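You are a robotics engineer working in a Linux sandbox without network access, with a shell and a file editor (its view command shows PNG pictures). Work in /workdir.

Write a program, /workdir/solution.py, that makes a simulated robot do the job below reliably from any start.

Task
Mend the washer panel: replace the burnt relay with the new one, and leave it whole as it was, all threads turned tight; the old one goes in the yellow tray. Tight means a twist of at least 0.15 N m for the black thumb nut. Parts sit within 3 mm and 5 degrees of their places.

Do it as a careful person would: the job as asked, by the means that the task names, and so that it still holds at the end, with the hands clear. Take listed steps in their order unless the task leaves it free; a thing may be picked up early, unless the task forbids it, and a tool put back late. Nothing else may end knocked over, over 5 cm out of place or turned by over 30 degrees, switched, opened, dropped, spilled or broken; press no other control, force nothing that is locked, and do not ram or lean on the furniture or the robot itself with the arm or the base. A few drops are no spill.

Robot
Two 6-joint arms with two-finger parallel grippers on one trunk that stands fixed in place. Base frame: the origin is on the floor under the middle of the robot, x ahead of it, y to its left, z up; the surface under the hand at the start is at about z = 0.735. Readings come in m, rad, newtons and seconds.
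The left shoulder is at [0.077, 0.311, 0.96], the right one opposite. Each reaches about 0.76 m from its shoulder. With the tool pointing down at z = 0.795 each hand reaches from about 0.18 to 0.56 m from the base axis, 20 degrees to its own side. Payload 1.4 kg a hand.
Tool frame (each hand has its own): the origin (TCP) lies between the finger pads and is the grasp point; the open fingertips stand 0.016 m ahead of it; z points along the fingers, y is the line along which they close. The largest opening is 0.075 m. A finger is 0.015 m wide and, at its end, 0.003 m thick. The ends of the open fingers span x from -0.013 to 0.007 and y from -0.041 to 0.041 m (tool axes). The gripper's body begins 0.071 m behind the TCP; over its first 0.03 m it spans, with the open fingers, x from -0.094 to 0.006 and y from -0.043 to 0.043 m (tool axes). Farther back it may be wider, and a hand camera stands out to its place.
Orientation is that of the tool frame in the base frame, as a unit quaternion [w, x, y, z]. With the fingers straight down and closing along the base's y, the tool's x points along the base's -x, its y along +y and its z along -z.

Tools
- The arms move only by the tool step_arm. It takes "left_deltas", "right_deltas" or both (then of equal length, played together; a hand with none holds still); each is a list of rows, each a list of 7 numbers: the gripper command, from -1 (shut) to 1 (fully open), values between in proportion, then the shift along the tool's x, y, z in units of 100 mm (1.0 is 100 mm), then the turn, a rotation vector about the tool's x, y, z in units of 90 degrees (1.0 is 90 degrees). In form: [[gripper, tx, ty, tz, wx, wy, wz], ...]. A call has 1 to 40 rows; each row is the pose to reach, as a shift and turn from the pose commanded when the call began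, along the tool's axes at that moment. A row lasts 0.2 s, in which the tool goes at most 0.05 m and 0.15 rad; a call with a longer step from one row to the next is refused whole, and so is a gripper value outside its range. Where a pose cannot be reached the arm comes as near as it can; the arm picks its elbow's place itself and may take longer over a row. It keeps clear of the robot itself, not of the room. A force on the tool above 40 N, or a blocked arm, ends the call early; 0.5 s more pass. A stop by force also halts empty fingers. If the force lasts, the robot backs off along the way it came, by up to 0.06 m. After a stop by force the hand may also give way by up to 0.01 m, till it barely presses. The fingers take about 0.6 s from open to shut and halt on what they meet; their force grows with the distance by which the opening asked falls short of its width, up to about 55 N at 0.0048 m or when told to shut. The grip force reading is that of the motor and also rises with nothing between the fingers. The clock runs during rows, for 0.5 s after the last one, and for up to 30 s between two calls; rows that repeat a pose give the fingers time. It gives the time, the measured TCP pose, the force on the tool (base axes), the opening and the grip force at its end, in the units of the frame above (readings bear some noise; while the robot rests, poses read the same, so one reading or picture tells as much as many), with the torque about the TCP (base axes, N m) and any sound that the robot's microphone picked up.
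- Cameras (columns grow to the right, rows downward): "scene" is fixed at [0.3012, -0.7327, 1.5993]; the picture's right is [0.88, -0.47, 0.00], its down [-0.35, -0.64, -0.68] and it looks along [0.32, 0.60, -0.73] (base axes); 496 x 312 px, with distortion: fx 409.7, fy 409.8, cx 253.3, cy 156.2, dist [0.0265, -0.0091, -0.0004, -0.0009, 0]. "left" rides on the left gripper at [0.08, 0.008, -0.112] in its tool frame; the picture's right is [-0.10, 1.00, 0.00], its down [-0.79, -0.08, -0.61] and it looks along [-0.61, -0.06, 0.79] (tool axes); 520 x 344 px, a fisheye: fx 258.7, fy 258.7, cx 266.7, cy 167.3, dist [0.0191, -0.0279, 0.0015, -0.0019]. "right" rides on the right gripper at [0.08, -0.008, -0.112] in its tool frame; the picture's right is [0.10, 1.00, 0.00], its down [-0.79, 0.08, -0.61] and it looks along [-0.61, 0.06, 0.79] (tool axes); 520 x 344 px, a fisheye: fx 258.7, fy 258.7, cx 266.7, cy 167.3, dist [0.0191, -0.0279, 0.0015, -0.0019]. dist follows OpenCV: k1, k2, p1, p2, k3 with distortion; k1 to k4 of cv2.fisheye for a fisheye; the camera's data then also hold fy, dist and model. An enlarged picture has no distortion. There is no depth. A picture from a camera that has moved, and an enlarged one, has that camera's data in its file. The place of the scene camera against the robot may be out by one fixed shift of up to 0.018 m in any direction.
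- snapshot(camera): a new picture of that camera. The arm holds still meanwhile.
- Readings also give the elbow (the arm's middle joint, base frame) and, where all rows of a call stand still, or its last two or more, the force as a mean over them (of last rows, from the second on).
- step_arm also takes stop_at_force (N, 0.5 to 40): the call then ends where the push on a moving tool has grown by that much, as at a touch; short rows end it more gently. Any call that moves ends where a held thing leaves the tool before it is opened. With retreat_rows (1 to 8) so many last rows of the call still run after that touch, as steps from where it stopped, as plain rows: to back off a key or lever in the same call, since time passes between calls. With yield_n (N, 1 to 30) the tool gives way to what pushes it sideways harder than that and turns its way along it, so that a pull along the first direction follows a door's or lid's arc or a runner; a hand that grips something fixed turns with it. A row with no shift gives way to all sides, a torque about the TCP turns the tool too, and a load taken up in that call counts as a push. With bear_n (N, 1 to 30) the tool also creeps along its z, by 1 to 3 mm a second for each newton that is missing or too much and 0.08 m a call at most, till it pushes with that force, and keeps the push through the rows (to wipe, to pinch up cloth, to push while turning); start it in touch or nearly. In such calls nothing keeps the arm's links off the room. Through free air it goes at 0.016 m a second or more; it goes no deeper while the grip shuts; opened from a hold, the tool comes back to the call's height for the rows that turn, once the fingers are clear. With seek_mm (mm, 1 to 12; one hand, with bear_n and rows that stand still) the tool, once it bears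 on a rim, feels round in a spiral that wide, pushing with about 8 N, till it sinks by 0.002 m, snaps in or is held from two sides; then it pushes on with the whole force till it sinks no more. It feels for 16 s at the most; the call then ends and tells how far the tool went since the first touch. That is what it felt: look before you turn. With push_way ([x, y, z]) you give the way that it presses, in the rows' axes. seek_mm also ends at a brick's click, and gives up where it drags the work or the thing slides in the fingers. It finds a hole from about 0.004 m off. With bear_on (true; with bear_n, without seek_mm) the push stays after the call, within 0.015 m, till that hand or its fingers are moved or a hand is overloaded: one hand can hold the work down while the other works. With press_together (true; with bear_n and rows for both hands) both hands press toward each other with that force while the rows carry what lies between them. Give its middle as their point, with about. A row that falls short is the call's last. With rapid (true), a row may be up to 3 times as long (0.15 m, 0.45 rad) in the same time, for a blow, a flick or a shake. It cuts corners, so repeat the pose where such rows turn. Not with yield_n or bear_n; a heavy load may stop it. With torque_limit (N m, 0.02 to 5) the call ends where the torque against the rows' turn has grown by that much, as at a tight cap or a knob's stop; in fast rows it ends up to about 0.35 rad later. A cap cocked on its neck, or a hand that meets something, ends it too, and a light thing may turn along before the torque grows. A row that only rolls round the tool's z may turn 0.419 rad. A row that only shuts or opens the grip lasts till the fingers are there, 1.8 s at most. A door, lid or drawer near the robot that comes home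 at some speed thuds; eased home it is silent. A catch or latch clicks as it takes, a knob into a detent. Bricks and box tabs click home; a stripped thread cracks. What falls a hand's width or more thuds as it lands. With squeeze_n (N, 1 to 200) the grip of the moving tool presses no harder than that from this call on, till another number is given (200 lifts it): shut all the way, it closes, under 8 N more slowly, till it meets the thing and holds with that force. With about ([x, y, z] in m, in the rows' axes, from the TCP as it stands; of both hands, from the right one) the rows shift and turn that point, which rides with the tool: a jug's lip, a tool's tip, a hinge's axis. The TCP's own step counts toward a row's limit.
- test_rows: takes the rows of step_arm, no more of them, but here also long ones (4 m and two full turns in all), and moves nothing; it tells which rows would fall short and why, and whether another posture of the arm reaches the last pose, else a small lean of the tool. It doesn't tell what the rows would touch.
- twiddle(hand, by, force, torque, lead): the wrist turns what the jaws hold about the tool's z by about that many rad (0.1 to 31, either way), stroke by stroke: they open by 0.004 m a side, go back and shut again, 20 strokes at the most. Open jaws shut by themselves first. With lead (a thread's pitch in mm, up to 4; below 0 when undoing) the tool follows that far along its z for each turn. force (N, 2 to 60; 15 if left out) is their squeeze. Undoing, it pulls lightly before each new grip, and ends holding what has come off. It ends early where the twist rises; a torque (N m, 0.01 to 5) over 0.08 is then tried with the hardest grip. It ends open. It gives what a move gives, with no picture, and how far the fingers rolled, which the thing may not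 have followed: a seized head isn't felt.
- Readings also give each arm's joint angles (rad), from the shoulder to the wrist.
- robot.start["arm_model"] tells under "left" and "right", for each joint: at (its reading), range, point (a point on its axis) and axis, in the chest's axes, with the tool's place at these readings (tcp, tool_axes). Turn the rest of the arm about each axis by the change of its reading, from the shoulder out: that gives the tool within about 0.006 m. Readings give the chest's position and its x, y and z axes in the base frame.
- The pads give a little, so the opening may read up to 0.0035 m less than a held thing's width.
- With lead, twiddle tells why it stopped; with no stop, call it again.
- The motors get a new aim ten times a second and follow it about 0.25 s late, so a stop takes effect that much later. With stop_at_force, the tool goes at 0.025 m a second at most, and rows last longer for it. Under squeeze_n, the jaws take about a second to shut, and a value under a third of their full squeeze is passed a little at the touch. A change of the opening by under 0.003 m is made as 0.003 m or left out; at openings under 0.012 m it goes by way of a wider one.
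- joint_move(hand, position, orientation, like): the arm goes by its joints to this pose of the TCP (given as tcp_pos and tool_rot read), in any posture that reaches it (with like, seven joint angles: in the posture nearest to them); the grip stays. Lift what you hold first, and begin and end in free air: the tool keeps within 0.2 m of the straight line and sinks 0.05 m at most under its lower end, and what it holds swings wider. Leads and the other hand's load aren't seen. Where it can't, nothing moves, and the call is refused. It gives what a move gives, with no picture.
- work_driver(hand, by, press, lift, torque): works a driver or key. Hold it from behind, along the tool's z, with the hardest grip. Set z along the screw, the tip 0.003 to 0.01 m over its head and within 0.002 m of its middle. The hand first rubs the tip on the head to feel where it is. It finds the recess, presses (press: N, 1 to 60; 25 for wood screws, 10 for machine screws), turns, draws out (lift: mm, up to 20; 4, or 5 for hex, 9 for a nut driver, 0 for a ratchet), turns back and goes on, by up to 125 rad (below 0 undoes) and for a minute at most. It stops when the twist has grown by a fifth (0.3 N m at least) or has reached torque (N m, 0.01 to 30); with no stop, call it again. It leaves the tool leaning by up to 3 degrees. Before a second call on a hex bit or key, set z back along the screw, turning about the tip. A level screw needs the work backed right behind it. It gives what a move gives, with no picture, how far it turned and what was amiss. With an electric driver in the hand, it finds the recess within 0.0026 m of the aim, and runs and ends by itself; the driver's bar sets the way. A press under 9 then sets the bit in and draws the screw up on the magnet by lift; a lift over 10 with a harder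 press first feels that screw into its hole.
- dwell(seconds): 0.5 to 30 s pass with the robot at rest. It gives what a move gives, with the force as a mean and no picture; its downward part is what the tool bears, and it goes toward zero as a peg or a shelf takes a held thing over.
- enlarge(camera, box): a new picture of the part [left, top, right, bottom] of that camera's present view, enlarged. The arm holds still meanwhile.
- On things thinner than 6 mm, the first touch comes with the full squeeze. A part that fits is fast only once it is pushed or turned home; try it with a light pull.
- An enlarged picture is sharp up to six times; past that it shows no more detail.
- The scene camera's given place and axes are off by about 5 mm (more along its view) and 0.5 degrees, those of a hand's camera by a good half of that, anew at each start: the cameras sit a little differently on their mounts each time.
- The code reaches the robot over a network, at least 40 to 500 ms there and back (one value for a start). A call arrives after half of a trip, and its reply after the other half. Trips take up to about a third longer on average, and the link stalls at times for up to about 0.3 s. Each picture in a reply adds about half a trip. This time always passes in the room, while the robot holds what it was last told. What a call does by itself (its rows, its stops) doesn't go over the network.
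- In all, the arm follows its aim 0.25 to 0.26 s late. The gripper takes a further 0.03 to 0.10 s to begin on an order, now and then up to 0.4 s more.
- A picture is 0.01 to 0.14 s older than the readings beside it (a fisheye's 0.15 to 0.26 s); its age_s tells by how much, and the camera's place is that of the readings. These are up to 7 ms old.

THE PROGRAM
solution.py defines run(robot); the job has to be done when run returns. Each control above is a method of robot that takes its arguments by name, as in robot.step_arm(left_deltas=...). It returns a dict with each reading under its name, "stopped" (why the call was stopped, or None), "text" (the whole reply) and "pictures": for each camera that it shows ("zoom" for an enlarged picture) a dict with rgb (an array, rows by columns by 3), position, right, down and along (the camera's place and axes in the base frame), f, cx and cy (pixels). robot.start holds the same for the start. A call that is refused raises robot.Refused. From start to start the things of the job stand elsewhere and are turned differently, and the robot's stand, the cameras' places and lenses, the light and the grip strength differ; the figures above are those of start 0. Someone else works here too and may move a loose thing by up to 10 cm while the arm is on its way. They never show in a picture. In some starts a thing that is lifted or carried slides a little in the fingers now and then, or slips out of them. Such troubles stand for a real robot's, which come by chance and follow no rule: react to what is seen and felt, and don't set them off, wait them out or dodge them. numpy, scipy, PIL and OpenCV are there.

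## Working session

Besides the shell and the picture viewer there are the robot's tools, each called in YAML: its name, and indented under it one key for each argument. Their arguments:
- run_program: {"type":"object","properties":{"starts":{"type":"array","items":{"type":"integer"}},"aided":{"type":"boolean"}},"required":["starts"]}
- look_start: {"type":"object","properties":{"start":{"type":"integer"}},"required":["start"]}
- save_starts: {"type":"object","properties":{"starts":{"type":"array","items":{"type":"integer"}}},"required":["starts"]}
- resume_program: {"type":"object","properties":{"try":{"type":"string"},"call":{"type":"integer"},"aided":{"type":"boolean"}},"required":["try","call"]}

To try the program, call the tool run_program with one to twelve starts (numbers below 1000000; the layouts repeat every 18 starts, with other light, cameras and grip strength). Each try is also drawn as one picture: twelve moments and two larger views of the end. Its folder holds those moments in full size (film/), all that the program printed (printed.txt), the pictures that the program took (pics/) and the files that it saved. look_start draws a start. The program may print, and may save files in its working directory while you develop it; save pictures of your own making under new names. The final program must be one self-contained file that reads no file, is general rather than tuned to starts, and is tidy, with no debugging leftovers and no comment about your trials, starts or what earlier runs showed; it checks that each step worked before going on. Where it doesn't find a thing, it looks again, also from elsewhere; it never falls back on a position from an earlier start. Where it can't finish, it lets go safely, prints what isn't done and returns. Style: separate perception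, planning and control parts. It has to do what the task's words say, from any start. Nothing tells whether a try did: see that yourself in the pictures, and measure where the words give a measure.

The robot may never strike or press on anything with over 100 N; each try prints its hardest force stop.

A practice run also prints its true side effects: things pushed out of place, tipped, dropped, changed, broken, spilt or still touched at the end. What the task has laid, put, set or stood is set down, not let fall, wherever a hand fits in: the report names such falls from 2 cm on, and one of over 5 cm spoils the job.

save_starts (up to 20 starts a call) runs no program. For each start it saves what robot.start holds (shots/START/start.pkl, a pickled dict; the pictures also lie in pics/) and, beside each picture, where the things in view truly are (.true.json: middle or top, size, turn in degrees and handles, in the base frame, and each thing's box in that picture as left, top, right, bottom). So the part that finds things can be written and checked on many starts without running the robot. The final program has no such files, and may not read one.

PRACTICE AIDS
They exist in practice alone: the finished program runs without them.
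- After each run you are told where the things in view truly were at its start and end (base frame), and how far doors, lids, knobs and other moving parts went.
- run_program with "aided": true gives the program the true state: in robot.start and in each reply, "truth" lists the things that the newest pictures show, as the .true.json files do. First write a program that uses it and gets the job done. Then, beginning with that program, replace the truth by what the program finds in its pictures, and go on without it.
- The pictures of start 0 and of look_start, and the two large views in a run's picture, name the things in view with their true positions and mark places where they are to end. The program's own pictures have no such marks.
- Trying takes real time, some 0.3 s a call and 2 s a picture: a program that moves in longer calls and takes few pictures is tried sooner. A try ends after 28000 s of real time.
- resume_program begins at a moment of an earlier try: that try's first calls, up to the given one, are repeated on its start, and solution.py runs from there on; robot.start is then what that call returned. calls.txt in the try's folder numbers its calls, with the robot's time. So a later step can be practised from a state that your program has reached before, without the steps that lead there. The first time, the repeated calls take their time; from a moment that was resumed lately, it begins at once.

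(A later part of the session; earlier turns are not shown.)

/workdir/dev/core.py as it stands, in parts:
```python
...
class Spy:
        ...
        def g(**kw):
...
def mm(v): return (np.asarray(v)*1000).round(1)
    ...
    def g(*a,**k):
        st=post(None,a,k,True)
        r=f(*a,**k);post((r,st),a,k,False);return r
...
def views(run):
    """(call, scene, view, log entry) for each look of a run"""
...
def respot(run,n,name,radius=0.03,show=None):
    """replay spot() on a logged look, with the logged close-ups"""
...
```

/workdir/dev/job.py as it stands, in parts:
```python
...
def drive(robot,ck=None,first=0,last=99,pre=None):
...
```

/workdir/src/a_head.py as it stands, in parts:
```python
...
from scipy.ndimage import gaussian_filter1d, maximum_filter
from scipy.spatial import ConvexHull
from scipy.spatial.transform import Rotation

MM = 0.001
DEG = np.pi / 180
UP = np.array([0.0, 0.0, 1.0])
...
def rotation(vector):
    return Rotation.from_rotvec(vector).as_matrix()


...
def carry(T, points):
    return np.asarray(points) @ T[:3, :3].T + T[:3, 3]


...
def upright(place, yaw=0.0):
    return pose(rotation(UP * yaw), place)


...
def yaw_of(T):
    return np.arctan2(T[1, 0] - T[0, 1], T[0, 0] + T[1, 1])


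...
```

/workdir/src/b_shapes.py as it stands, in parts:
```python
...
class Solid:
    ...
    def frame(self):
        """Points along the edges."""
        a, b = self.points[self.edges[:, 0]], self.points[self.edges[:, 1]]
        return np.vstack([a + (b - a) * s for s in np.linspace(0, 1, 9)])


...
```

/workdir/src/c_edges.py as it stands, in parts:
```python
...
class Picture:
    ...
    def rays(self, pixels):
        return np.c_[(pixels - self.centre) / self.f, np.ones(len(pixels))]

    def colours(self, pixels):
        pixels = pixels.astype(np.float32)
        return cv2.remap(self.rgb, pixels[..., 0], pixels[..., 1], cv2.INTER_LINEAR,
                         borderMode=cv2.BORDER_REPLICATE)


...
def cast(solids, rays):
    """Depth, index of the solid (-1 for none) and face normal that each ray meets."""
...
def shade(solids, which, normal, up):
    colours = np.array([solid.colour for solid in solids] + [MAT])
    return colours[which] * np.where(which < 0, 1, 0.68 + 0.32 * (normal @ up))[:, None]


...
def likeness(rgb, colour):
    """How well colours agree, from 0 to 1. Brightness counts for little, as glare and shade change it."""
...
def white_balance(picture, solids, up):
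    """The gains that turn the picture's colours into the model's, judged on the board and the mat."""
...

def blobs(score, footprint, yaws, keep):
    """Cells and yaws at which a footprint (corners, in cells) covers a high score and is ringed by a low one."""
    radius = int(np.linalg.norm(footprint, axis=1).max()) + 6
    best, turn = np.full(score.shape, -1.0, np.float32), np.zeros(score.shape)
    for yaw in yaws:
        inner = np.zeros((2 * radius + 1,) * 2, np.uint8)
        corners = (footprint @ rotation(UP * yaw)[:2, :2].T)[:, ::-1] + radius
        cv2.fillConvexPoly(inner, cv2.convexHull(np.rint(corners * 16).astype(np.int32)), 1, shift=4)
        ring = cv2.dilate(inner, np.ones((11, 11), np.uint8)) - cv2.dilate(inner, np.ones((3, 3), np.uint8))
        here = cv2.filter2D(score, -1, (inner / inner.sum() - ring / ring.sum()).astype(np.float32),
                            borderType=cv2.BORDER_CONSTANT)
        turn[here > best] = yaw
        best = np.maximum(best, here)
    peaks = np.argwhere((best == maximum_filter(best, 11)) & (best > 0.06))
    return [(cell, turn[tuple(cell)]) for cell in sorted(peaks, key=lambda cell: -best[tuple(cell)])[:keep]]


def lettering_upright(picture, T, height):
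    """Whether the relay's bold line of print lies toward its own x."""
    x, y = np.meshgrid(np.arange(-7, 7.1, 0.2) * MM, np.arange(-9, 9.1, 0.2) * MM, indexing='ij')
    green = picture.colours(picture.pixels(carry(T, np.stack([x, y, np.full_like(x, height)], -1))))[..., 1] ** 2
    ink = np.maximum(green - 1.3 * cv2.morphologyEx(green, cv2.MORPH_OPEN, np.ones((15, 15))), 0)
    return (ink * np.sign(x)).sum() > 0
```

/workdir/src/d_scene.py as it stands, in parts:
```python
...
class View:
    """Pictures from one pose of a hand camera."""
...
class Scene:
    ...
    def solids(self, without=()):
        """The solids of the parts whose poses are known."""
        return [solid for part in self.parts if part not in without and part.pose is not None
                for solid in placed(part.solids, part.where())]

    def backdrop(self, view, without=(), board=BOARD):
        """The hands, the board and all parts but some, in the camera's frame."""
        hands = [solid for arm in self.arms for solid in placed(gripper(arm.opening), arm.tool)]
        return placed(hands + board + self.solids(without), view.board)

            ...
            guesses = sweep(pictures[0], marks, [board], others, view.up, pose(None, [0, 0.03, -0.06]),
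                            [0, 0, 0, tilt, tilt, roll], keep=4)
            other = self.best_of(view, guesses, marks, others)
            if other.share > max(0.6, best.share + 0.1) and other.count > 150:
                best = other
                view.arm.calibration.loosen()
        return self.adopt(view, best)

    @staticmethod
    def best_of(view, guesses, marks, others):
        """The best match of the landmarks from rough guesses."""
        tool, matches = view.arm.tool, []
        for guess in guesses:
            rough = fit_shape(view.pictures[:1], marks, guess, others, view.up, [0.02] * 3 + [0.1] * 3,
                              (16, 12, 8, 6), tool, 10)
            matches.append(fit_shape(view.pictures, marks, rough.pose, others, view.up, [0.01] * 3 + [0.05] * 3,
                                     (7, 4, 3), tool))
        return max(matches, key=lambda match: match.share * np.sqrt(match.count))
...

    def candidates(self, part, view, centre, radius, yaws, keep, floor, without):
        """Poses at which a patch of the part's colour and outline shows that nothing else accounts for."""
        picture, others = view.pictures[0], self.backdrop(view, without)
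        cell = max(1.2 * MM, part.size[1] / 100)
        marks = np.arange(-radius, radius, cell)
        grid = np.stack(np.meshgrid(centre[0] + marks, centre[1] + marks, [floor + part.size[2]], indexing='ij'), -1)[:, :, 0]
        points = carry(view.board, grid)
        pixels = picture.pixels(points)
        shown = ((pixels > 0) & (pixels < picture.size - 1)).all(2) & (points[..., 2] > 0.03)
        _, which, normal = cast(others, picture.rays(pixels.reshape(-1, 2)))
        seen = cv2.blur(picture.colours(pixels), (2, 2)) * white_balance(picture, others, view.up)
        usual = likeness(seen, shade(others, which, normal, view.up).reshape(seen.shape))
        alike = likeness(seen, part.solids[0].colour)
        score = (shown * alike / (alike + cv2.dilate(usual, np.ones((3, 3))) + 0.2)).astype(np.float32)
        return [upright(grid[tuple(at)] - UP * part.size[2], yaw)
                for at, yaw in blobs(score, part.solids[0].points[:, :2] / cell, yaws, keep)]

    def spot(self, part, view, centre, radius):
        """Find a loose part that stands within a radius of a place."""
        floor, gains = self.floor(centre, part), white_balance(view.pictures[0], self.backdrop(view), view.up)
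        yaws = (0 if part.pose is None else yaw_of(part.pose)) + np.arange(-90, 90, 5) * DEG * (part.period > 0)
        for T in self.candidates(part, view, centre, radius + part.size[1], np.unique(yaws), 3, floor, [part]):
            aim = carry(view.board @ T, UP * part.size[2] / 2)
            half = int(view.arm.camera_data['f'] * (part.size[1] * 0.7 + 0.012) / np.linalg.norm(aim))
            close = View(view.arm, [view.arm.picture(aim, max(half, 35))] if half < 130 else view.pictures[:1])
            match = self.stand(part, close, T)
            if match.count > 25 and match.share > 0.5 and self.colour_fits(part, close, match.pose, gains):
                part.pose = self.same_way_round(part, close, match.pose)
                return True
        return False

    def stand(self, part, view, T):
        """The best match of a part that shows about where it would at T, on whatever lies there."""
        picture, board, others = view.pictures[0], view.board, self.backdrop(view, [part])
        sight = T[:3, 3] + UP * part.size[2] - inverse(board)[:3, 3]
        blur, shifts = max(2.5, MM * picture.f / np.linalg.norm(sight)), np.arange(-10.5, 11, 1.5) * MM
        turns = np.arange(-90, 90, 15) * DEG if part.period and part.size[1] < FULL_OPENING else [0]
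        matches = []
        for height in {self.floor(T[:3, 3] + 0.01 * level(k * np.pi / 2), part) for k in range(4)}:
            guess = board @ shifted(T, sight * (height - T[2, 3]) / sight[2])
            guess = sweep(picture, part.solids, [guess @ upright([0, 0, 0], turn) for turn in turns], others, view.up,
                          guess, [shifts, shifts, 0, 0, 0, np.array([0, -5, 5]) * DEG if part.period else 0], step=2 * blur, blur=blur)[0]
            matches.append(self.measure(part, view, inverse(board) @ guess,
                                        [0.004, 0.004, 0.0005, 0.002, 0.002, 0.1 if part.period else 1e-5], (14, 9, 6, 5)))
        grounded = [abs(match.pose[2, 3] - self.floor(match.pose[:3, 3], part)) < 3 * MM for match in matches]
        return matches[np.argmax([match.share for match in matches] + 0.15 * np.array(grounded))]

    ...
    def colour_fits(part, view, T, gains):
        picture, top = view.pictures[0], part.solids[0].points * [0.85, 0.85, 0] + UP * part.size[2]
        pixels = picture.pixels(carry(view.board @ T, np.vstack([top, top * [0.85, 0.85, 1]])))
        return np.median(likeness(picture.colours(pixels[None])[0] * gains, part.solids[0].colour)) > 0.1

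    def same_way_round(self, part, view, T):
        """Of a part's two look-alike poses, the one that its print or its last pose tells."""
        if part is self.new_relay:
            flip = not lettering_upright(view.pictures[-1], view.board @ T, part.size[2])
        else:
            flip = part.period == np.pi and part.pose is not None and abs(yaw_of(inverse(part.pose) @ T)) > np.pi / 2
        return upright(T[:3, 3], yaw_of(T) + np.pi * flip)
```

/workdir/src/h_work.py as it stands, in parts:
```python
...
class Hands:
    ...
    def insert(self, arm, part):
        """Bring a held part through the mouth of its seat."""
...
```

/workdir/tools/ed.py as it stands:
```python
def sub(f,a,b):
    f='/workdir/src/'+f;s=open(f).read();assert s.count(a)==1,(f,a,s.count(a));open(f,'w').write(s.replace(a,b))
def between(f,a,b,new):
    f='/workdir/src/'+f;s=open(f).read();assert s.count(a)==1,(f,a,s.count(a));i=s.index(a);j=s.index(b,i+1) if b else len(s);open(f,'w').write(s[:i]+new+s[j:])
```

```bash
cd /workdir; python3 - <<'E'
import sys;sys.path.insert(0,'tools')
from ed import *
between('c_edges.py','def blobs(','def lettering_upright','''def blobs(score, footprint, yaws):
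    """How well, and at which yaw, a footprint (corners, in cells) covers a high score and is ringed by a low one."""
    radius = int(np.linalg.norm(footprint, axis=1).max()) + 6
    best, turn = np.full(score.shape, -1.0, np.float32), np.zeros(score.shape)
    for yaw in yaws:
        inner = np.zeros((2 * radius + 1,) * 2, np.uint8)
        corners = (footprint @ rotation(UP * yaw)[:2, :2].T)[:, ::-1] + radius
        cv2.fillConvexPoly(inner, cv2.convexHull(np.rint(corners * 16).astype(np.int32)), 1, shift=4)
        ring = cv2.dilate(inner, np.ones((11, 11), np.uint8)) - cv2.dilate(inner, np.ones((3, 3), np.uint8))
        here = cv2.filter2D(score, -1, (inner / inner.sum() - ring / ring.sum()).astype(np.float32),
                            borderType=cv2.BORDER_CONSTANT)
        turn[here > best] = yaw
        best = np.maximum(best, here)
    return best, turn


def circles(image, radius):
    """How well the edges about each cell run in a circle."""
    slope = cv2.Sobel(image, -1, 1, 0) + 1j * cv2.Sobel(image, -1, 0, 1)
    way = (slope ** 2).sum(2) / ((np.abs(slope) ** 2).sum(2) + 20 ** 2)
    marks = np.arange(-int(radius) - 3, int(radius) + 4)
    offset = marks + 1j * marks[:, None]
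    ring = np.exp(-0.5 * (np.abs(offset) - radius) ** 2)
    return fftconvolve(way, ring / ring.sum() * np.exp(-2j * np.angle(offset)), 'same').real


def peaks(score, keep):
    cells = np.argwhere((score == maximum_filter(score, 11)) & (score > 0.06))
    return sorted(map(tuple, cells), key=lambda cell: -score[cell])[:keep]


''')
sub('a_head.py','from scipy.spatial import ConvexHull\n','from scipy.signal import fftconvolve\nfrom scipy.spatial import ConvexHull\n')
between('d_scene.py','    def candidates(','    def stand(','''    def candidates(self, part, view, centre, radius, yaws, keep, floor, without):
        """Poses at which a patch of the part's colour and outline shows that nothing else accounts for."""
        picture, others = view.pictures[0], self.backdrop(view, without)
        cell, body = max(1.2 * MM, part.size[1] / 100), part.solids[0]
        marks = np.arange(-radius, radius, cell)
        grid = np.stack(np.meshgrid(centre[0] + marks, centre[1] + marks, [floor + part.size[2]], indexing='ij'), -1)[:, :, 0]
        points = carry(view.board, grid)
        pixels = picture.pixels(points)
        shown = ((pixels > 0) & (pixels < picture.size - 1)).all(2) & (points[..., 2] > 0.03)
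        seen = picture.colours(pixels) * white_balance(picture, others, view.up)
        if body.shiny:
            score = circles(seen, 0.47 * part.size[0] / cell) * shown
            turn = np.zeros(score.shape)
        else:
            _, which, normal = cast(others, picture.rays(pixels.reshape(-1, 2)))
            usual = likeness(seen, shade(others, which, normal, view.up).reshape(seen.shape))
            alike = shown * likeness(seen, body.colour)
            score, turn = blobs(np.float32(alike / (alike + cv2.dilate(usual, np.ones((3, 3))) + 0.2)),
                                body.points[:, :2] / cell, yaws)
        return [upright(grid[at] - UP * part.size[2], turn[at]) for at in peaks(score, keep)]

    def spot(self, part, view, centre, radius):
        """Find a loose part that stands within a radius of a place."""
        floor, gains = self.floor(centre, part), white_balance(view.pictures[0], self.backdrop(view), view.up)
        yaws = (0 if part.pose is None else yaw_of(part.pose)) + np.arange(-90, 90, 5) * DEG * (part.period > 0)
        mark, best = 0.55, None
        for T in self.candidates(part, view, centre, radius + part.size[1], np.unique(yaws), 3, floor, [part]):
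            aim = carry(view.board @ T, UP * part.size[2] / 2)
            half = int(view.arm.camera_data['f'] * (part.size[1] * 0.7 + 0.012) / np.linalg.norm(aim))
            close = View(view.arm, [view.arm.picture(aim, max(half, 35))] if half < 130 else view.pictures[:1])
            match = self.stand(part, close, T)
            if match.count > 25 and match.share > mark and self.colour_fits(part, close, match.pose, gains):
                mark, best = match.share, self.same_way_round(part, close, match.pose)
                if mark > 0.7:
                    break
        if best is not None:
            part.pose = best
        return best is not None

''')
between('d_scene.py','    @staticmethod\n    def colour_fits','    def same_way_round','''    def colour_fits(self, part, view, T, gains):
        """Whether what shows of a part at T has its colour, in the light or in the shade."""
        picture, body = view.pictures[0], part.solids[0]
        top = body.frame() * [1, 1, 0]
        points = carry(view.board @ T, np.vstack([top * s + UP * body.points[:, 2].max() for s in (0.4, 0.6, 0.8)]))
        pixels = picture.pixels(points)
        shown = cast(self.backdrop(view, [part]), picture.rays(pixels))[0] > points[:, 2]
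        if body.shiny or not shown.any():
            return body.shiny
        seen = picture.colours(pixels[None])[0][shown] * gains
        return np.median(np.maximum(likeness(seen, body.colour), likeness(seen, 0.7 * body.colour))) > 0.1

''')
sub('d_scene.py',"np.arange(-10.5, 11, 1.5) * MM","np.arange(-13.5, 14, 1.5) * MM")
E
cat > /tmp/t3.py <<'E'
import sys;sys.path.insert(0,'/workdir/dev')
from core import *
import core
V=views('032_start9')
old=core.peaks
def pk(score,keep):
    r=old(score,keep);SC[:]=[round(float(score[c]),2) for c in r];return r
SC=[];core.peaks=pk
for n,(sc,v,e) in V.items():
    if n<420: continue
    part=sc.knob;c=e['scene']['aim'];t=time.time()
    true=np.array([-.126,-.067,.018]);px=v.pictures[0].pixels(carry(v.board,true))
    occ=cast(sc.backdrop(v,[part]),v.pictures[0].rays(px[None]))[0][0]<carry(v.board,true)[2]
    G=sc.candidates(part,v,c,.162,[0],4,0,[part])
    print(n,mm(c[:2]),px.round(),occ,[mm(g[:2,3]).round().astype(int).tolist() for g in G],SC,round(time.time()-t,1))
for n in(176,179,182,187,190): respot(V,n,'tray')
E
python3 /tmp/t3.py
```

```text
420 [-128.   -62.5] [253. 192.] False [[-136, -76], [-127, -67], [-39, 90], [-40, -120]] [0.54, 0.51, 0.38, 0.37] 0.0
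425 [-128.   -62.5] [255. 156.] False [[-126, -67], [12, 0], [28, -122], [12, 17]] [0.96, 0.59, 0.58, 0.56] 0.0
430 [-228.   -62.5] [210. 232.] True [[-133, -56], [-128, -66], [-146, -70], [-121, 46]] [0.42, 0.41, 0.37, 0.35] 0.0
435 [-48.  -62.5] [297.  55.] False [[34, -125], [-127, -66], [31, -1], [31, 8]] [0.85, 0.63, 0.6, 0.49] 0.0
440 [-128.    77.5] [78. 57.] False [[-127, -65], [11, -16], [28, 136], [11, 1]] [0.88, 0.59, 0.55, 0.54] 0.0
445 [-128.  -202.5] [401. 194.] False [[-39, -219], [-127, -68], [14, -280], [10, -120]] [0.53, 0.53, 0.51, 0.45] 0.0
450 [-248.    77.5] [ 49. 166.] False [[-127, -65], [-147, -62], [-118, -22], [-116, 61]] [0.84, 0.4, 0.31, 0.3] 0.0
455 [-248.  -202.5] [358. 272.] True [[-266, -355], [-195, -355], [-235, -355], [-297, -223]] [0.42, 0.37, 0.36, 0.36] 0.0
460 [-328.   -62.5] [188. 269.] False [[-366, -86], [-299, -35], [-215, 6], [-216, -49]] [0.41, 0.32, 0.32, 0.31] 0.0
466 [-128.   -62.5] [257. 164.] False [[-126, -66], [27, -138], [12, -14], [11, 4]] [0.88, 0.56, 0.51, 0.47] 0.0
471 [-228.   -62.5] [312. 235.] True [[-127, -65], [-74, -52], [-116, -23], [-146, -61]] [0.44, 0.33, 0.33, 0.31] 0.0
476 [-48.  -62.5] [198.  85.] False [[-126, -66], [31, -14], [32, -2], [35, -145]] [0.7, 0.55, 0.52, 0.49] 0.0
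481 [-128.    77.5] [129. 219.] False [[12, -32], [-126, -65], [14, -15], [28, 122]] [0.67, 0.57, 0.57, 0.53] 0.0
486 [-128.  -202.5] [444.  66.] False [[-127, -67], [-2, -253], [-145, -69], [-40, -117]] [0.82, 0.52, 0.5, 0.38] 0.0
491 [-248.    77.5] [212. 286.] True [[-114, 91], [-116, 34], [-135, -45], [-118, -15]] [0.33, 0.29, 0.28, 0.27] 0.0
496 [-248.  -202.5] [472. 156.] False [[-128, -67], [-152, -70], [-212, -345], [-142, -346]] [0.79, 0.47, 0.37, 0.36] 0.0
501 [-328.   -62.5] [374. 272.] False [[-288, -78], [-227, -107], [-226, -138], [-226, -64]] [0.38, 0.32, 0.27, 0.27] 0.0
176 tray cand [  -0.4 -264.7    9. ] 0 closeup -> [  -1.3 -254.     8.1] 0 268 0.72 True [1.   1.04 1.1 ]
176 tray cand [  -1.6 -247.9    9. ] 0 closeup -> [  -1.3 -254.     8.1] 0 267 0.72 True [1.   1.04 1.1 ]
179 tray cand [  -2.8 -255.1    9. ] 0 closeup -> [   1.2 -255.2    7.9] 0 383 0.94 True [0.98 1.01 1.07]
179 tray cand [  72.8 -351.1    9. ] -90 wide -> [  68.4 -384.     0.1] -90 23 0.21 True [0.98 1.01 1.07]
179 tray cand [  71.6 -366.7    9. ] 70 wide -> [  88.3 -385.9   -0. ] 73 6 0.06 True [0.98 1.01 1.07]
182 tray cand [ -18.2 -255.4    9. ] 0 closeup -> [  -7.7 -255.6    8.9] 0 231 0.52 True [0.95 0.98 1.05]
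182 tray cand [  -8.6 -255.4    9. ] 0 closeup -> [   0.5 -255.6    8.8] 0 336 0.95 True [0.95 0.98 1.05]
182 tray cand [ -18.2 -244.6    9. ] 0 closeup -> [  -7.7 -255.6    8.9] 0 231 0.52 True [0.95 0.98 1.05]
187 tray cand [  -1.4 -255.4    9. ] 0 closeup -> [   0.8 -255.5    8. ] 0 405 0.94 True [1.01 1.03 1.1 ]
187 tray cand [  -5.  -245.8    9. ] -90 closeup -> [  10.6 -245.6    9. ] -90 231 0.54 True [1.01 1.03 1.1 ]
187 tray cand [ -13.4 -255.4    9. ] 0 closeup -> [   0.8 -255.5    8. ] 0 405 0.94 True [1.01 1.03 1.1 ]
190 tray cand [ -18.6 -255.7    9. ] 0 closeup -> [  -7.8 -255.6    8.9] 0 232 0.52 True [0.92 0.95 1.02]
190 tray cand [  -9.  -255.7    9. ] 0 closeup -> [   0.5 -255.6    8.8] 0 337 0.94 True [0.92 0.95 1.02]
190 tray cand [  82.2 -348.1    9. ] -90 wide -> [  98.7 -340.6    0. ] -94 3 0.03 True [0.92 0.95 1.02]
```

```bash
cd /workdir; python3 - <<'E'
import sys;sys.path.insert(0,'tools')
from ed import *
sub('d_scene.py','mark, best = 0.55, None','mark, best = 0.6, None')
sub('d_scene.py','np.unique(yaws), 3, floor, [part])','np.unique(yaws), 4, floor, [part])')
sub('d_scene.py','''        blur, shifts = max(2.5, MM * picture.f / np.linalg.norm(sight)), np.arange(-13.5, 14, 1.5) * MM
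        turns = np.arange(-90, 90, 15) * DEG if part.period and part.size[1] < FULL_OPENING else [0]
''','''        blur, small = max(2.5, MM * picture.f / np.linalg.norm(sight)), part.size[1] < FULL_OPENING
        shifts = (np.arange(-9, 10) if small else np.arange(-16, 17)) * 1.5 * MM
        turns = np.arange(-90, 90, 15) * DEG if part.period and small else [0]
''')
E
python3 - <<'E'
import sys;sys.path.insert(0,'/workdir/dev')
from core import *
V=views('032_start9')
for n in (182,190):respot(V,n,'tray')
for n in (420,425,440,466): respot(V,n,'knob',.13)
E
cat > solution.py <<'E'
import sys;sys.path.insert(0,'/workdir/dev')
from job import *
def run(robot): drive(robot)
E
```

```text
182 tray cand [ -18.2 -255.4    9. ] 0 closeup -> [   0.5 -255.6    8.8] 0 336 0.95 True [0.95 0.98 1.05]
182 tray cand [  -8.6 -255.4    9. ] 0 closeup -> [   0.5 -255.6    8.8] 0 336 0.95 True [0.95 0.98 1.05]
182 tray cand [ -18.2 -244.6    9. ] 0 closeup -> [   0.5 -255.6    8.8] 0 336 0.95 True [0.95 0.98 1.05]
190 tray cand [ -18.6 -255.7    9. ] 0 closeup -> [   0.5 -255.6    8.8] 0 337 0.94 True [0.92 0.95 1.02]
190 tray cand [  -9.  -255.7    9. ] 0 closeup -> [   0.5 -255.6    8.8] 0 337 0.94 True [0.92 0.95 1.02]
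190 tray cand [  82.2 -348.1    9. ] -90 wide -> [  68.5 -380.6   -0. ] -90 34 0.2 True [0.92 0.95 1.02]
420 knob cand [-136.4  -75.7    0. ] 0 wide -> [-126.4  -66.5   -0. ] 0 74 0.76 True [1.05 1.06 1.11]
420 knob cand [-126.8  -67.3    0. ] 0 wide -> [-126.4  -66.5   -0. ] 0 74 0.76 True [1.05 1.06 1.11]
420 knob cand [-39.2  89.9   0. ] 0 wide -> [-70.9  44.7  17. ] 0 5 0.21 True [1.05 1.06 1.11]
425 knob cand [-125.6  -67.3    0. ] 0 wide -> [-126.3  -66.6    0. ] 0 31 0.56 True [1.04 1.06 1.12]
425 knob cand [12.4 -0.1  0. ] 0 wide -> [-35.6 -26.5  45. ] 0 14 0.54 True [1.04 1.06 1.12]
425 knob cand [  28.  -122.5    0. ] 0 closeup -> [ -13.2 -118.3   45. ] 0 79 0.35 True [1.04 1.06 1.12]
440 knob cand [-126.8  -65.3    0. ] 0 wide -> [-126.3  -65.9    0. ] 0 50 0.59 True [1.01 1.01 1.07]
440 knob cand [ 11.2 -16.1   0. ] 0 wide -> [-32.6  -3.4  45. ] 0 14 0.35 True [1.01 1.01 1.07]
440 knob cand [ 28.  136.3   0. ] 0 closeup -> [-12.7 119.1  45. ] 0 86 0.25 True [1.01 1.01 1.07]
466 knob cand [-125.6  -66.1    0. ] 0 wide -> [-126.4  -66.2    0. ] 0 41 0.71 True [0.91 0.9  0.94]
466 knob cand [  26.8 -138.1    0. ] 0 wide -> [ -15.7 -115.2   45. ] 0 8 0.3 True [0.91 0.9  0.94]
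466 knob cand [ 12.4 -14.5   0. ] 0 wide -> [-34.5  -5.3  45. ] 0 16 0.43 True [0.91 0.9  0.94]
```

run_program:
  starts: [1,5,3,12]
  aided: true

```text
start 1: the program crashed; ended at 108 s after 51 calls; force stops 0; side effects: none; picture: runs/033_start1/film.png
truly, at the start (base frame, m): white fascia middle [0.53, 0.085, 0.768], turned -90.0 degrees; new relay middle [0.477, 0.386, 0.752], turned -54.0 degrees; black thumb nut middle [0.53, 0.207, 0.787], turned -90.0 degrees; black thumb nut middle [0.53, -0.037, 0.787], turned -90.0 degrees; programme knob middle [0.53, 0.019, 0.789], turned -90.0 degrees; scrap top [0.53, -0.17, 0.748], turned -90.0 degrees; yellow tray middle [0.53, -0.17, 0.755], turned -90.0 degrees; control panel housing middle [0.53, 0.085, 0.768], turned -90.0 degrees; panel kit board middle [0.53, 0.085, 0.743], turned -90.0 degrees; yellow towel middle [0.559, -0.387, 0.759], its own corners [[0.577, -0.303, 0.738], [0.633, -0.393, 0.74], [0.591, -0.537, 0.748], [0.582, -0.322, 0.775]], 24% lying open; blue t-shirt middle [0.576, 0.567, 0.781], its own corners (two of the hem, then the upper outer ends) [[0.619, 0.665, 0.737], [0.6, 0.633, 0.736], [0.536, 0.664, 0.766], [0.55, 0.663, 0.739]], the middle of its top edge [0.555, 0.508, 0.814], 12% lying open
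truly, at the end (base frame, m): white fascia middle [0.531, 0.084, 0.773], turned -90.0 degrees; new relay middle [0.478, 0.386, 0.752], turned -54.0 degrees; black thumb nut middle [0.53, 0.206, 0.788], turned -90.0 degrees; black thumb nut middle [0.531, -0.038, 0.795], turned -90.0 degrees; programme knob middle [0.547, 0.029, 0.8], turned -88.0 degrees; scrap top [0.531, -0.17, 0.748], turned -90.0 degrees; control panel housing middle [0.531, 0.084, 0.773], turned -90.0 degrees; panel kit board middle [0.531, 0.085, 0.743], turned -90.0 degrees; yellow tray middle [0.531, -0.17, 0.755], turned -90.0 degrees; control panel leaflet middle [0.814, -0.166, 0.868], turned -103.0 degrees; yellow towel middle [0.559, -0.387, 0.759], its own corners [[0.577, -0.303, 0.738], [0.633, -0.393, 0.74], [0.591, -0.537, 0.748], [0.582, -0.322, 0.775]], 24% lying open
k r n=472 s=0.53 LOST
     refit housing n=7 s=0.04 [0. 0. 0. 0. 0. 0.] at [-0.1  0.  -0. ]
     refit fascia n=35 s=0.04 [0. 0. 0. 0. 0. 0.] at [ 0.  0. 21.]
  [48] look r n=625 s=0.70 [-2.  -1.9 -7.5 20.2 28.4 -7.1]
     trim True 1 [-4.   3.5 -2.2] -> [ 0.1  0.1 -1.1] [-2. -4.  1.]
Traceback (most recent call last):
  File "solution.py", line 3, in run
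    def run(robot): drive(robot)
                    ~~~~~^^^^^^^
  File "/workdir/dev/job.py", line 23, in drive
    r=f(*a);print('###### result',r)
  File "/workdir/src/i_job.py", line 65, in remove
    arm = hands.take(self.arms_for(part), part, lambda: self.parking(part), self.yaws_for(part), holds)
  File "/workdir/src/h_work.py", line 148, in take
    if self.pull_off(arm, part, grip, holds) if holds and part.fitted else self.close(arm, part, grip):
       ~~~~~~~~~~~~~^^^^^^^^^^^^^^^^^^^^^^^^
  File "/workdir/src/h_work.py", line 227, in pull_off
    side = self.hold_down(helper, places, arm, grip.opening)
  File "/workdir/dev/core.py", line 86, in g
    r=f(*a,**k);post((r,st),a,k,False);return r
  File "/workdir/src/h_work.py", line 191, in hold_down
    self.travel(helper, shifted(target, [0, 0.04 * side, 0.04]), alone=False)
    ~~~~~~~~~~~^^^^^^^^^^^^^^^^^^^^^^^^^^^^^^^^^^^^^^^^^^^^^^^^^^^^^^^^^^^^^^
  File "/workdir/src/h_work.py", line 44, in travel
    arm.follow(path if above is target else path + arm.line(target, 0.015, path[-1]))
    ~~~~~~~~~~^^^^^^^^^^^^^^^^^^^^^^^^^^^^^^^^^^^^^^^^^^^^^^^^^^^^^^^^^^^^^^^^^^^^^^^
  File "/workdir/src/g_arm.py", line 113, in follow
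    if self.play([*commands, commands[-1], commands[-1], end + self.sag + 0.3 * ahead]) and free:
       ~~~~~~~~~^^^^^^^^^^^^^^^^^^^^^^^^^^^^^^^^^^^^^^^^^^^^^^^^^^^^^^^^^^^^^^^^^^^^^^^
  File "/workdir/dev/core.py", line 86, in g
    r=f(*a,**k);post((r,st),a,k,False);return r
  File "/workdir/src/g_arm.py", line 92, in play
    reply = self.robot.step_arm(**{f'{self.side}_deltas': rows}, **options)
  File "/workdir/dev/core.py", line 11, in g
    r=f(**kw);s.n+=1
Refused: row 1 steps farther than a row can; nothing moved

start 5: the program crashed; ended at 1499 s after 595 calls; force stops 0; side effects: cp nut1 is still touched; picture: runs/033_start5/film.png
truly, at the start (base frame, m): white fascia middle [0.53, -0.065, 0.768], turned -90.0 degrees; new relay middle [0.484, 0.254, 0.752], turned -125.0 degrees; black thumb nut middle [0.53, 0.057, 0.787], turned -90.0 degrees; black thumb nut middle [0.53, -0.187, 0.787], turned -90.0 degrees; programme knob middle [0.53, -0.131, 0.789], turned -90.0 degrees; scrap top [0.53, -0.32, 0.748], turned -90.0 degrees; yellow tray middle [0.53, -0.32, 0.755], turned -90.0 degrees; control panel housing middle [0.53, -0.065, 0.768], turned -90.0 degrees; panel kit board middle [0.53, -0.065, 0.743], turned -90.0 degrees; yellow towel middle [0.559, -0.537, 0.759], its own corners [[0.577, -0.453, 0.738], [0.633, -0.543, 0.74], [0.591, -0.687, 0.748], [0.582, -0.472, 0.775]], 24% lying open; blue t-shirt middle [0.576, 0.417, 0.781], its own corners (two of the hem, then the upper outer ends) [[0.619, 0.515, 0.737], [0.6, 0.483, 0.736], [0.536, 0.514, 0.766], [0.55, 0.513, 0.739]], the middle of its top edge [0.555, 0.358, 0.814], 12% lying open
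truly, at the end (base frame, m): white fascia middle [0.533, -0.066, 0.768], turned -90.0 degrees; new relay middle [0.532, 0.017, 0.763], turned -90.0 degrees; black thumb nut middle [0.532, 0.057, 0.787], turned 56.0 degrees; black thumb nut middle [0.532, -0.187, 0.793], turned 117.0 degrees; programme knob middle [0.402, -0.128, 0.744], turned -90.0 degrees; burnt relay middle [0.532, -0.321, 0.756], turned -90.0 degrees; scrap top [0.532, -0.32, 0.748], turned -90.0 degrees; control panel housing middle [0.532, -0.065, 0.768], turned -90.0 degrees; panel kit board middle [0.531, -0.065, 0.743], turned -90.0 degrees; yellow tray middle [0.532, -0.32, 0.755], turned -90.0 degrees; blue t-shirt middle [0.576, 0.417, 0.781], its own corners (two of the hem, then the upper outer ends) [[0.619, 0.515, 0.737], [0.6, 0.483, 0.736], [0.536, 0.514, 0.766], [0.55, 0.513, 0.739]], the middle of its top edge [0.555, 0.358, 0.814], 12% lying open; control panel leaflet middle [0.795, -0.422, 0.868], turned -80.0 degrees; yellow towel middle [0.559, -0.537, 0.759], its own corners [[0.577, -0.453, 0.738], [0.633, -0.543, 0.74], [0.591, -0.687, 0.748], [0.582, -0.472, 0.775]], 24% lying open
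2.2   57.8]
  [520] look r n=395 s=0.67 [ 0.3  0.6 -0.3 -0.6 -0.2 -0.1]
     refit right nut n=117 s=0.89 [ 0.  -0.  -0.   0.  -4.2  0.1] at [  -4.9 -121.8   59.3]
     trim False 4 [2.1 1.2 0.2] -> [1.3 1.5 0.6] [5. 2. 1.]
     trim False 4 [1.3 1.5 0.6] -> [1.1 1.1 2.9] [1. 4. 0.]
     trim False 4 [1.1 1.1 2.9] -> [1.2 1.1 2.9] [ 1. -0.  0.]
 [539] lower right nut False o 0.0233 [  -3.9 -122.4   55.3] ([1.0, -122.0, 51.0], -154.0, 1)
  [543] look r n=394 s=0.67 [-1.8  0.1  0.9 -1.6 -3.5 -1.7]
     refit right nut n=116 s=0.92 [ 0.1  0.1 -0.2  0.2  2.8 -0.2] at [  -5.6 -122.1   59.4]
  [546] look r n=366 s=0.59 [-1.2  3.   0.3 -0.5  0.1  0.2]
     refit housing n=67 s=0.67 [-0.   0.6  0.  -0.  -0.  -0.4] at [-1.7  1.7  0. ]
     refit right nut n=112 s=0.93 [ 0.1  0.  -0.1 -0.6  0.5 -0.1] at [  -4.4 -118.7   60.4]
     trim False 4 [ 3.1 -0.1  0. ] -> [3.  0.5 0.3] [ 4. -4. -1.]
     trim False 4 [2.9 0.5 0. ] -> [2.4 1.  2.6] [ 1. -3. -0.]
     trim False 4 [2.2 0.9 2. ] -> [2.4 1.1 1.4] [ 1. -6. -0.]
 [566] lower right nut False o 0.0233 [  -3.6 -121.2   55. ] ([1.0, -122.0, 51.0], -153.0, 1)
  [570] look r n=434 s=0.70 [-2.1 -1.9  1.2 -2.9 -1.1 -0.3]
     refit right nut n=116 s=0.92 [-0.   0.  -0.1  0.1 -0.6 -0.1] at [  -5.5 -122.3   60.6]
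  [573] look r n=426 s=0.70 [-0.1  0.9  0.4  0.5 -1.7  0. ]
     refit right nut n=116 s=0.95 [ 0.1  0.  -0.1 -0.1  0.5 -0.1] at [  -3.1 -122.    61.7]
     trim False 4 [ 2.4  0.8 -0. ] -> [2.5 0.8 0. ] [ 5. -2. -4.]
     trim False 4 [2.4 0.8 0. ] -> [3.2 0.9 4.1] [ 3. -4. -4.]
     trim False 4 [2.6 0.8 2. ] -> [2.5 1.3 2.1] [ 3. -7. -3.]
 [593] lower right nut False o 0.0233 [  -4.6 -122.8   54.4] ([1.0, -122.0, 51.0], -153.0, 0)
Traceback (most recent call last):
  File "solution.py", line 3, in run
    def run(robot): drive(robot)
                    ~~~~~^^^^^^^
  File "/workdir/dev/job.py", line 23, in drive
    r=f(*a);print('###### result',r)
  File "/workdir/src/i_job.py", line 140, in fasten
    arm = self.bring(nut)
  File "/workdir/src/i_job.py", line 116, in bring
    hands.insert(arm, part)
    ~~~~~~~~~~~~^^^^^^^^^^^
  File "/workdir/src/h_work.py", line 324, in insert
    raise Trouble(f'the {part.name} does not go into its seat')
core.Trouble: the right nut does not go into its seat

start 3: the program crashed; ended at 485 s after 168 calls; force stops 0; side effects: none; picture: runs/033_start3/film.png
truly, at the start (base frame, m): white fascia middle [0.53, -0.015, 0.768], turned -90.0 degrees; new relay middle [0.437, 0.226, 0.743], turned 67.0 degrees; black thumb nut middle [0.53, 0.107, 0.787], turned -90.0 degrees; black thumb nut middle [0.53, -0.137, 0.787], turned -90.0 degrees; programme knob middle [0.53, -0.081, 0.789], turned -90.0 degrees; scrap top [0.559, -0.227, 0.748], turned 121.0 degrees; control panel housing middle [0.53, -0.015, 0.768], turned -90.0 degrees; yellow tray middle [0.559, -0.227, 0.755], turned 121.0 degrees; panel kit board middle [0.53, -0.015, 0.743], turned -90.0 degrees; blue t-shirt middle [0.576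, 0.467, 0.781], its own corners (two of the hem, then the upper outer ends) [[0.619, 0.565, 0.737], [0.6, 0.533, 0.736], [0.536, 0.564, 0.766], [0.55, 0.563, 0.739]], the middle of its top edge [0.555, 0.408, 0.814], 12% lying open
truly, at the end (base frame, m): amber splash hood middle [0.403, 0.072, 0.746], turned -90.0 degrees; white fascia middle [0.323, -0.017, 0.747], turned -90.0 degrees; new relay middle [0.437, 0.226, 0.743], turned 67.0 degrees; black thumb nut middle [0.402, 0.135, 0.742], turned 121.0 degrees; black thumb nut middle [0.4, -0.169, 0.742], turned 111.0 degrees; programme knob middle [0.402, -0.079, 0.744], turned -90.0 degrees; burnt relay middle [0.53, 0.066, 0.763], turned -90.0 degrees; scrap top [0.559, -0.228, 0.748], turned 120.0 degrees; panel kit board middle [0.53, -0.016, 0.743], turned -90.0 degrees; control panel housing middle [0.53, -0.016, 0.768], turned -90.0 degrees; yellow tray middle [0.559, -0.228, 0.755], turned 120.0 degrees; blue t-shirt middle [0.576, 0.467, 0.781], its own corners (two of the hem, then the upper outer ends) [[0.619, 0.565, 0.737], [0.6, 0.533, 0.736], [0.536, 0.564, 0.766], [0.55, 0.563, 0.739]], the middle of its top edge [0.555, 0.408, 0.814], 12% lying open; control panel leaflet middle [0.755, -0.352, 0.868], turned -89.0 degrees
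se hood True o 0.0328 [-0.1 81.5 17. ] ([-1.0, 81.0, 18.0], 0.0, 0)
 [149] lift_out hood True o 0.0328 [ 0.4 81.7 31.6] ([0.0, 81.0, 34.0], 0.0, 0)
 [154] let_go hood  o 0.0488 [-127.6   86.5    0. ] ([-127.0, 88.0, -0.0], 0.0, 0)
###### result True
== checkpoint 6 call 154 t=452.8
###### 6 pull the burnt relay out
  [157] look l n=1062 s=0.87 [-0.2 -2.6  0.2 -5.   1.6  1.6]
     trim True 2 [ 3.4 -2.   3. ] -> [0.2 0.3 1.4] [1. 2. 4.]
  [163] look r n=520 s=0.90 [-0.3 -0.8 -1.1 -2.4  1.   2.2]
     trim True 2 [-1.7  0.6 -9.3] -> [-0.3 -0.5  0.6] [ 1. -2. -5.]
Traceback (most recent call last):
  File "solution.py", line 3, in run
    def run(robot): drive(robot)
                    ~~~~~^^^^^^^
  File "/workdir/dev/job.py", line 23, in drive
    r=f(*a);print('###### result',r)
  File "/workdir/src/i_job.py", line 65, in remove
    arm = hands.take(self.arms_for(part), part, lambda: self.parking(part), self.yaws_for(part), holds)
  File "/workdir/src/h_work.py", line 148, in take
    if self.pull_off(arm, part, grip, holds) if holds and part.fitted else self.close(arm, part, grip):
       ~~~~~~~~~~~~~^^^^^^^^^^^^^^^^^^^^^^^^
  File "/workdir/src/h_work.py", line 227, in pull_off
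    side = self.hold_down(helper, places, arm, grip.opening)
  File "/workdir/dev/core.py", line 86, in g
    r=f(*a,**k);post((r,st),a,k,False);return r
  File "/workdir/src/h_work.py", line 200, in hold_down
    self.release_hold(helper, side)
    ~~~~~~~~~~~~~~~~~^^^^^^^^^^^^^^
  File "/workdir/src/h_work.py", line 206, in release_hold
    self.rise(helper, 0.02)
    ~~~~~~~~~^^^^^^^^^^^^^^
  File "/workdir/src/h_work.py", line 53, in rise
    arm.glide(shifted(arm.tool, UP * height), free=False)
    ~~~~~~~~~^^^^^^^^^^^^^^^^^^^^^^^^^^^^^^^^^^^^^^^^^^^^
  File "/workdir/src/g_arm.py", line 138, in glide
    self.follow(self.line(target, pace), free)
                ~~~~~~~~~^^^^^^^^^^^^^^
  File "/workdir/src/g_arm.py", line 126, in line
    path.append(self.joints_for(nudged(here, move * s), path[-1]))
                ~~~~~~~~~~~~~~~^^^^^^^^^^^^^^^^^^^^^^^^^^^^^^^^^^
  File "/workdir/src/g_arm.py", line 67, in joints_for
    raise Trouble(f'the {self.side} hand cannot reach {target[:3, 3].round(3)}')
core.Trouble: the right hand cannot reach [0.013 0.009 0.173]

start 12: the program ran to its end; ended at 1234 s after 461 calls; force stops 0; side effects: none; picture: runs/033_start12/film.png
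truly, at the start (base frame, m): white fascia middle [0.48, -0.015, 0.768], turned -90.0 degrees; new relay middle [0.385, 0.229, 0.743], turned 75.0 degrees; black thumb nut middle [0.48, 0.107, 0.787], turned -90.0 degrees; black thumb nut middle [0.48, -0.137, 0.787], turned -90.0 degrees; programme knob middle [0.48, -0.081, 0.789], turned -90.0 degrees; scrap top [0.458, -0.234, 0.748], turned 23.0 degrees; yellow towel middle [0.509, -0.487, 0.759], its own corners [[0.527, -0.403, 0.738], [0.583, -0.493, 0.74], [0.541, -0.637, 0.748], [0.532, -0.422, 0.775]], 24% lying open; blue t-shirt middle [0.526, 0.467, 0.781], its own corners (two of the hem, then the upper outer ends) [[0.569, 0.565, 0.737], [0.55, 0.533, 0.736], [0.486, 0.564, 0.766], [0.5, 0.563, 0.739]], the middle of its top edge [0.505, 0.408, 0.814], 12% lying open; yellow tray middle [0.458, -0.234, 0.755], turned 23.0 degrees; insulating tape middle [0.6, -0.74, 0.969], turned 0.0 degrees
truly, at the end (base frame, m): white fascia middle [0.482, -0.016, 0.768], turned -90.0 degrees; new relay middle [0.482, 0.067, 0.763], turned -91.0 degrees; black thumb nut middle [0.482, 0.107, 0.787], turned 121.0 degrees; black thumb nut middle [0.481, -0.137, 0.787], turned 109.0 degrees; programme knob middle [0.481, -0.081, 0.789], turned -90.0 degrees; burnt relay middle [0.457, -0.23, 0.756], turned -90.0 degrees; scrap top [0.459, -0.235, 0.748], turned 23.0 degrees; yellow tray middle [0.459, -0.235, 0.755], turned 23.0 degrees; blue t-shirt middle [0.526, 0.467, 0.781], its own corners (two of the hem, then the upper outer ends) [[0.569, 0.565, 0.737], [0.55, 0.533, 0.736], [0.486, 0.564, 0.766], [0.5, 0.563, 0.739]], the middle of its top edge [0.505, 0.408, 0.814], 12% lying open; yellow towel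 middle [0.509, -0.487, 0.759], its own corners [[0.527, -0.403, 0.738], [0.583, -0.493, 0.74], [0.541, -0.637, 0.748], [0.532, -0.422, 0.775]], 24% lying open; control panel housing middle [0.481, -0.015, 0.768], turned -90.0 degrees; panel kit board middle [0.481, -0.016, 0.743], turned -90.0 degrees
0.1] at [   1.3 -120.5   71.3]
  [388] look r n=654 s=0.92 [-0.1  0.4  0.2  1.1  1.8  0.8]
     refit right nut n=128 s=0.91 [-0.  -0.  -0.   0.8 -6.3 -0. ] at [   1.7 -121.    63. ]
     trim False 4 [-0.3 -0.5 -1. ] -> [-0.3  0.1 -1.1] [ 1. 10. -0.]
 [394] lower right nut True o 0.024 [  -0.6 -123.4   52.4] ([0.0, -122.0, 51.0], -145.0, 0)
  [396] look r n=699 s=0.94 [-0.5  0.8  0.1  0.4 -5.5 -0.9]
     refit right nut n=119 s=0.90 [-0.   0.   0.1  0.9 -8.7 -0. ] at [  -1.  -122.7   52.6]
 [399] let_go right nut  o 0.0399 [  -0.1 -122.    51. ] ([0.0, -122.0, 51.0], -145.0, 0)
  [402] look r n=657 s=0.95 [-0.2 -0.9  0.3 -2.2 -3.6 -2.2]
     trim True 1 [-1.1  0.  -1.1] -> [-0.9  0.2 -1.2] [-1.  0. -0.]
 [420] spin right nut  o 0.0417 [  -0.  -121.7   51. ] ([-1.0, -121.0, 45.0], -160.0, 0)
 [427] tighten right nut True o 0.0423 [  -0.  -121.7   51. ] ([0.0, -121.0, 45.0], -161.0, 0)
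  [430] look r n=623 s=0.91 [ 0.8  0.5 -0.4 -1.7 10.9  4.1]
     offset right nut [ 0.2 -0.3  0.8 18.2 12.4  0. ] s=0.81 ([0.0, -121.0, 45.0], -161.0, 0)
###### result True
== checkpoint 13 call 430 t=1176.7
###### 13 push the knob on
  [432] look r n=114 s=0.94 [ 0.2  0.4  0.7 -0.9 -1.8  1.5]
     spot knob True (array([-126.4,  -61.5,    0.3]), 0) true ([-126.0, -61.0, 0.0], 0.0, 0)
     trim True 1 [2.1 1.4 3. ] -> [0.9 0.5 1.1] [ 2. -5.  1.]
 [436] close knob True o 0.0303 [-126.6  -61.3    0.3] ([-127.0, -61.0, 0.0], 0.0, 0)
  [439] look r n=538 s=0.89 [-0.1 -1.3  0.5 -0.7  5.3  2.3]
     refit knob n=405 s=0.94 [ 0.6  0.6 -0.5  5.  -8.2 -0.2] at [ -3.7 -65.8  68. ]
  [442] look r n=505 s=0.87 [-0.2  0.4 -0.1 -0.1  1.7 -0.3]
     refit knob n=403 s=0.95 [ 0.2  0.2 -0.2  1.7 -1.8  0. ] at [  2.1 -64.3  61.7]
     trim True 1 [-0.8 -0.2 -0. ] -> [0.4 0.2 0.1] [-1. -2.  3.]
 [446] lower knob True o 0.0303 [ -0.2 -65.3  46.2] ([0.0, -65.0, 47.0], 0.0, 0)
  [448] look r n=566 s=0.87 [ 0.3 -0.5  0.6  0.7 -0.7 -0.3]
     refit knob n=391 s=0.96 [ 0.   0.1 -0.   1.5  0.   0.1] at [  0.1 -65.7  46.8]
   [454] step_arm: None {'heard': 'snap'}
 [455] push_home knob True o 0.0303 [  0.4 -65.7  45.5] ([0.0, -65.0, 45.0], 0.0, 0)
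 [458] let_go knob  o 0.0462 [ -0.1 -65.2  45. ] ([0.0, -65.0, 45.0], 0.0, 0)
  [460] look r n=680 s=0.91 [-0.3  0.2 -0.7 -0.2  2.4  0.9]
     offset knob [ 0.2 -0.4  0.9  9.6 -3.1 -0. ] s=0.44 ([0.0, -65.0, 45.0], 0.0, 0)
###### result True
== checkpoint 14 call 460 t=1226.1
###### 14 draw the hands back
###### result None
== checkpoint 15 call 461 t=1233.6
```

```bash
cd /workdir; ls -la --time-style=full-iso runs/033_*/printed.txt runs/033_*/solution.py runs/033_*/ck_1.pkl; grep -v "^  File\|^    [a-z~^]\|^ *[~^]" runs/033_start1/printed.txt | cut -c1-190
```

```text
-rw-r--r-- 1 agent agent 1226512 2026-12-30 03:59:10.843850456 +0000 runs/033_start1/ck_1.pkl
-rw-r--r-- 1 agent agent    4505 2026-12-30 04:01:04.528343223 +0000 runs/033_start1/printed.txt
-rw-r--r-- 1 agent agent      92 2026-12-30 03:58:38.545451158 +0000 runs/033_start1/solution.py
-rw-r--r-- 1 agent agent 1226512 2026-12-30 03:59:12.432337864 +0000 runs/033_start12/ck_1.pkl
-rw-r--r-- 1 agent agent   14103 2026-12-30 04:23:29.915892540 +0000 runs/033_start12/printed.txt
-rw-r--r-- 1 agent agent      92 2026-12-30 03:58:38.900977828 +0000 runs/033_start12/solution.py
-rw-r--r-- 1 agent agent 1226512 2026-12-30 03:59:17.389230399 +0000 runs/033_start3/ck_1.pkl
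-rw-r--r-- 1 agent agent    6395 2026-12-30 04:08:21.084364093 +0000 runs/033_start3/printed.txt
-rw-r--r-- 1 agent agent      92 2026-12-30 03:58:38.636307083 +0000 runs/033_start3/solution.py
-rw-r--r-- 1 agent agent 1226512 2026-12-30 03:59:23.430706342 +0000 runs/033_start5/ck_1.pkl
-rw-r--r-- 1 agent agent   17547 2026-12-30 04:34:43.456439740 +0000 runs/033_start5/printed.txt
-rw-r--r-- 1 agent agent      92 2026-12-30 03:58:38.518527028 +0000 runs/033_start5/solution.py
###### 0 find the panel and the parts
  mount left True [-5.   1.3  1.8 -0.3 -0.   2.2]
  [4] look l n=349 s=0.95 [-18.7  -0.9   1.7  12.4 -65.4 -21.9]
  mount right True [-0.4  1.4 -1.5 -0.8 -0.   2.3]
  [8] look r n=240 s=0.96 [ 16.9  35.8  -5.7 -34.9  81.9 -26.7]
  [10] look r n=216 s=0.99 [-0.4 -0.2  2.1  0.3 -2.4 -1.3]
     spot tray True (array([   0.9, -255.1,    8.2]), 0) true ([0.0, -255.0, 9.0], 0.0, 0)
  [14] look l n=283 s=0.93 [10.3 -0.8  2.1 -0.3  2.5  3.8]
     spot new relay True (array([-53.9, 301.5,   9.2]), 36) true ([-53.0, 301.0, 8.0], 36.0, 0)
###### result None
== checkpoint 1 call 15 t=32.0
###### 1 pull the knob off
  [19] look r n=709 s=0.88 [ 12.3  -5.7  -0.1 -19.3  -4.5   2.3]
     trim True 1 [1.1 2.6 0.7] -> [-0.7  0.8  0.6] [1. 0. 3.]
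  [24] look l n=428 s=0.95 [-3.3  1.  -0.4  0.9 13.1 -2.8]
     trim True 1 [ 4.7 -0.5 -4.9] -> [ 0.4 -0.3 -0.3] [-1. -6. -1.]
 [27] hold_down   o 0.0
 [28] close knob True o 0.031 [  0.4 -66.6  45. ] ([1.0, -66.0, 45.0], 0.0, 0)
   [31] step_arm: stopped in row 2 (right hand): the arm was blocked; the commanded pose is now the measured one {}
   [32] step_arm: stopped in row 4 (right hand): the arm was blocked; the commanded pose is now the measured one {}
   [33] step_arm: stopped in row 4 (right hand): the arm was blocked; the commanded pose is now the measured one {}
   [34] step_arm: stopped in row 5 (right hand): the arm was blocked (hand on something outside); the commanded pose is now the measured one {}
   [35] step_arm: None {'heard': 'pop'}
 [35] pull  False o 0.031
   [38] step_arm: None {'left hand out of reach, approached as far as the arm can': "row 7 (row 7: the arm can't take that pose from this posture; short by 0.012 m and 0.0 rad)"}
 [41] let_go knob  o 0.0472 [  0. -66.  45.] ([16.0, -56.0, 56.0], 2.0, 19)
   [42] step_arm: None {'left hand out of reach, approached as far as the arm can': 'row 2 (row 2: joint 5 at its end (1 is at the shoulder); short by 0.031 m and 0.087 rad)'}
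  [45] look r n=472 s=0.53 LOST
     refit housing n=7 s=0.04 [0. 0. 0. 0. 0. 0.] at [-0.1  0.  -0. ]
     refit fascia n=35 s=0.04 [0. 0. 0. 0. 0. 0.] at [ 0.  0. 21.]
  [48] look r n=625 s=0.70 [-2.  -1.9 -7.5 20.2 28.4 -7.1]
     trim True 1 [-4.   3.5 -2.2] -> [ 0.1  0.1 -1.1] [-2. -4.  1.]
Traceback (most recent call last):
Refused: row 1 steps farther than a row can; nothing moved
```

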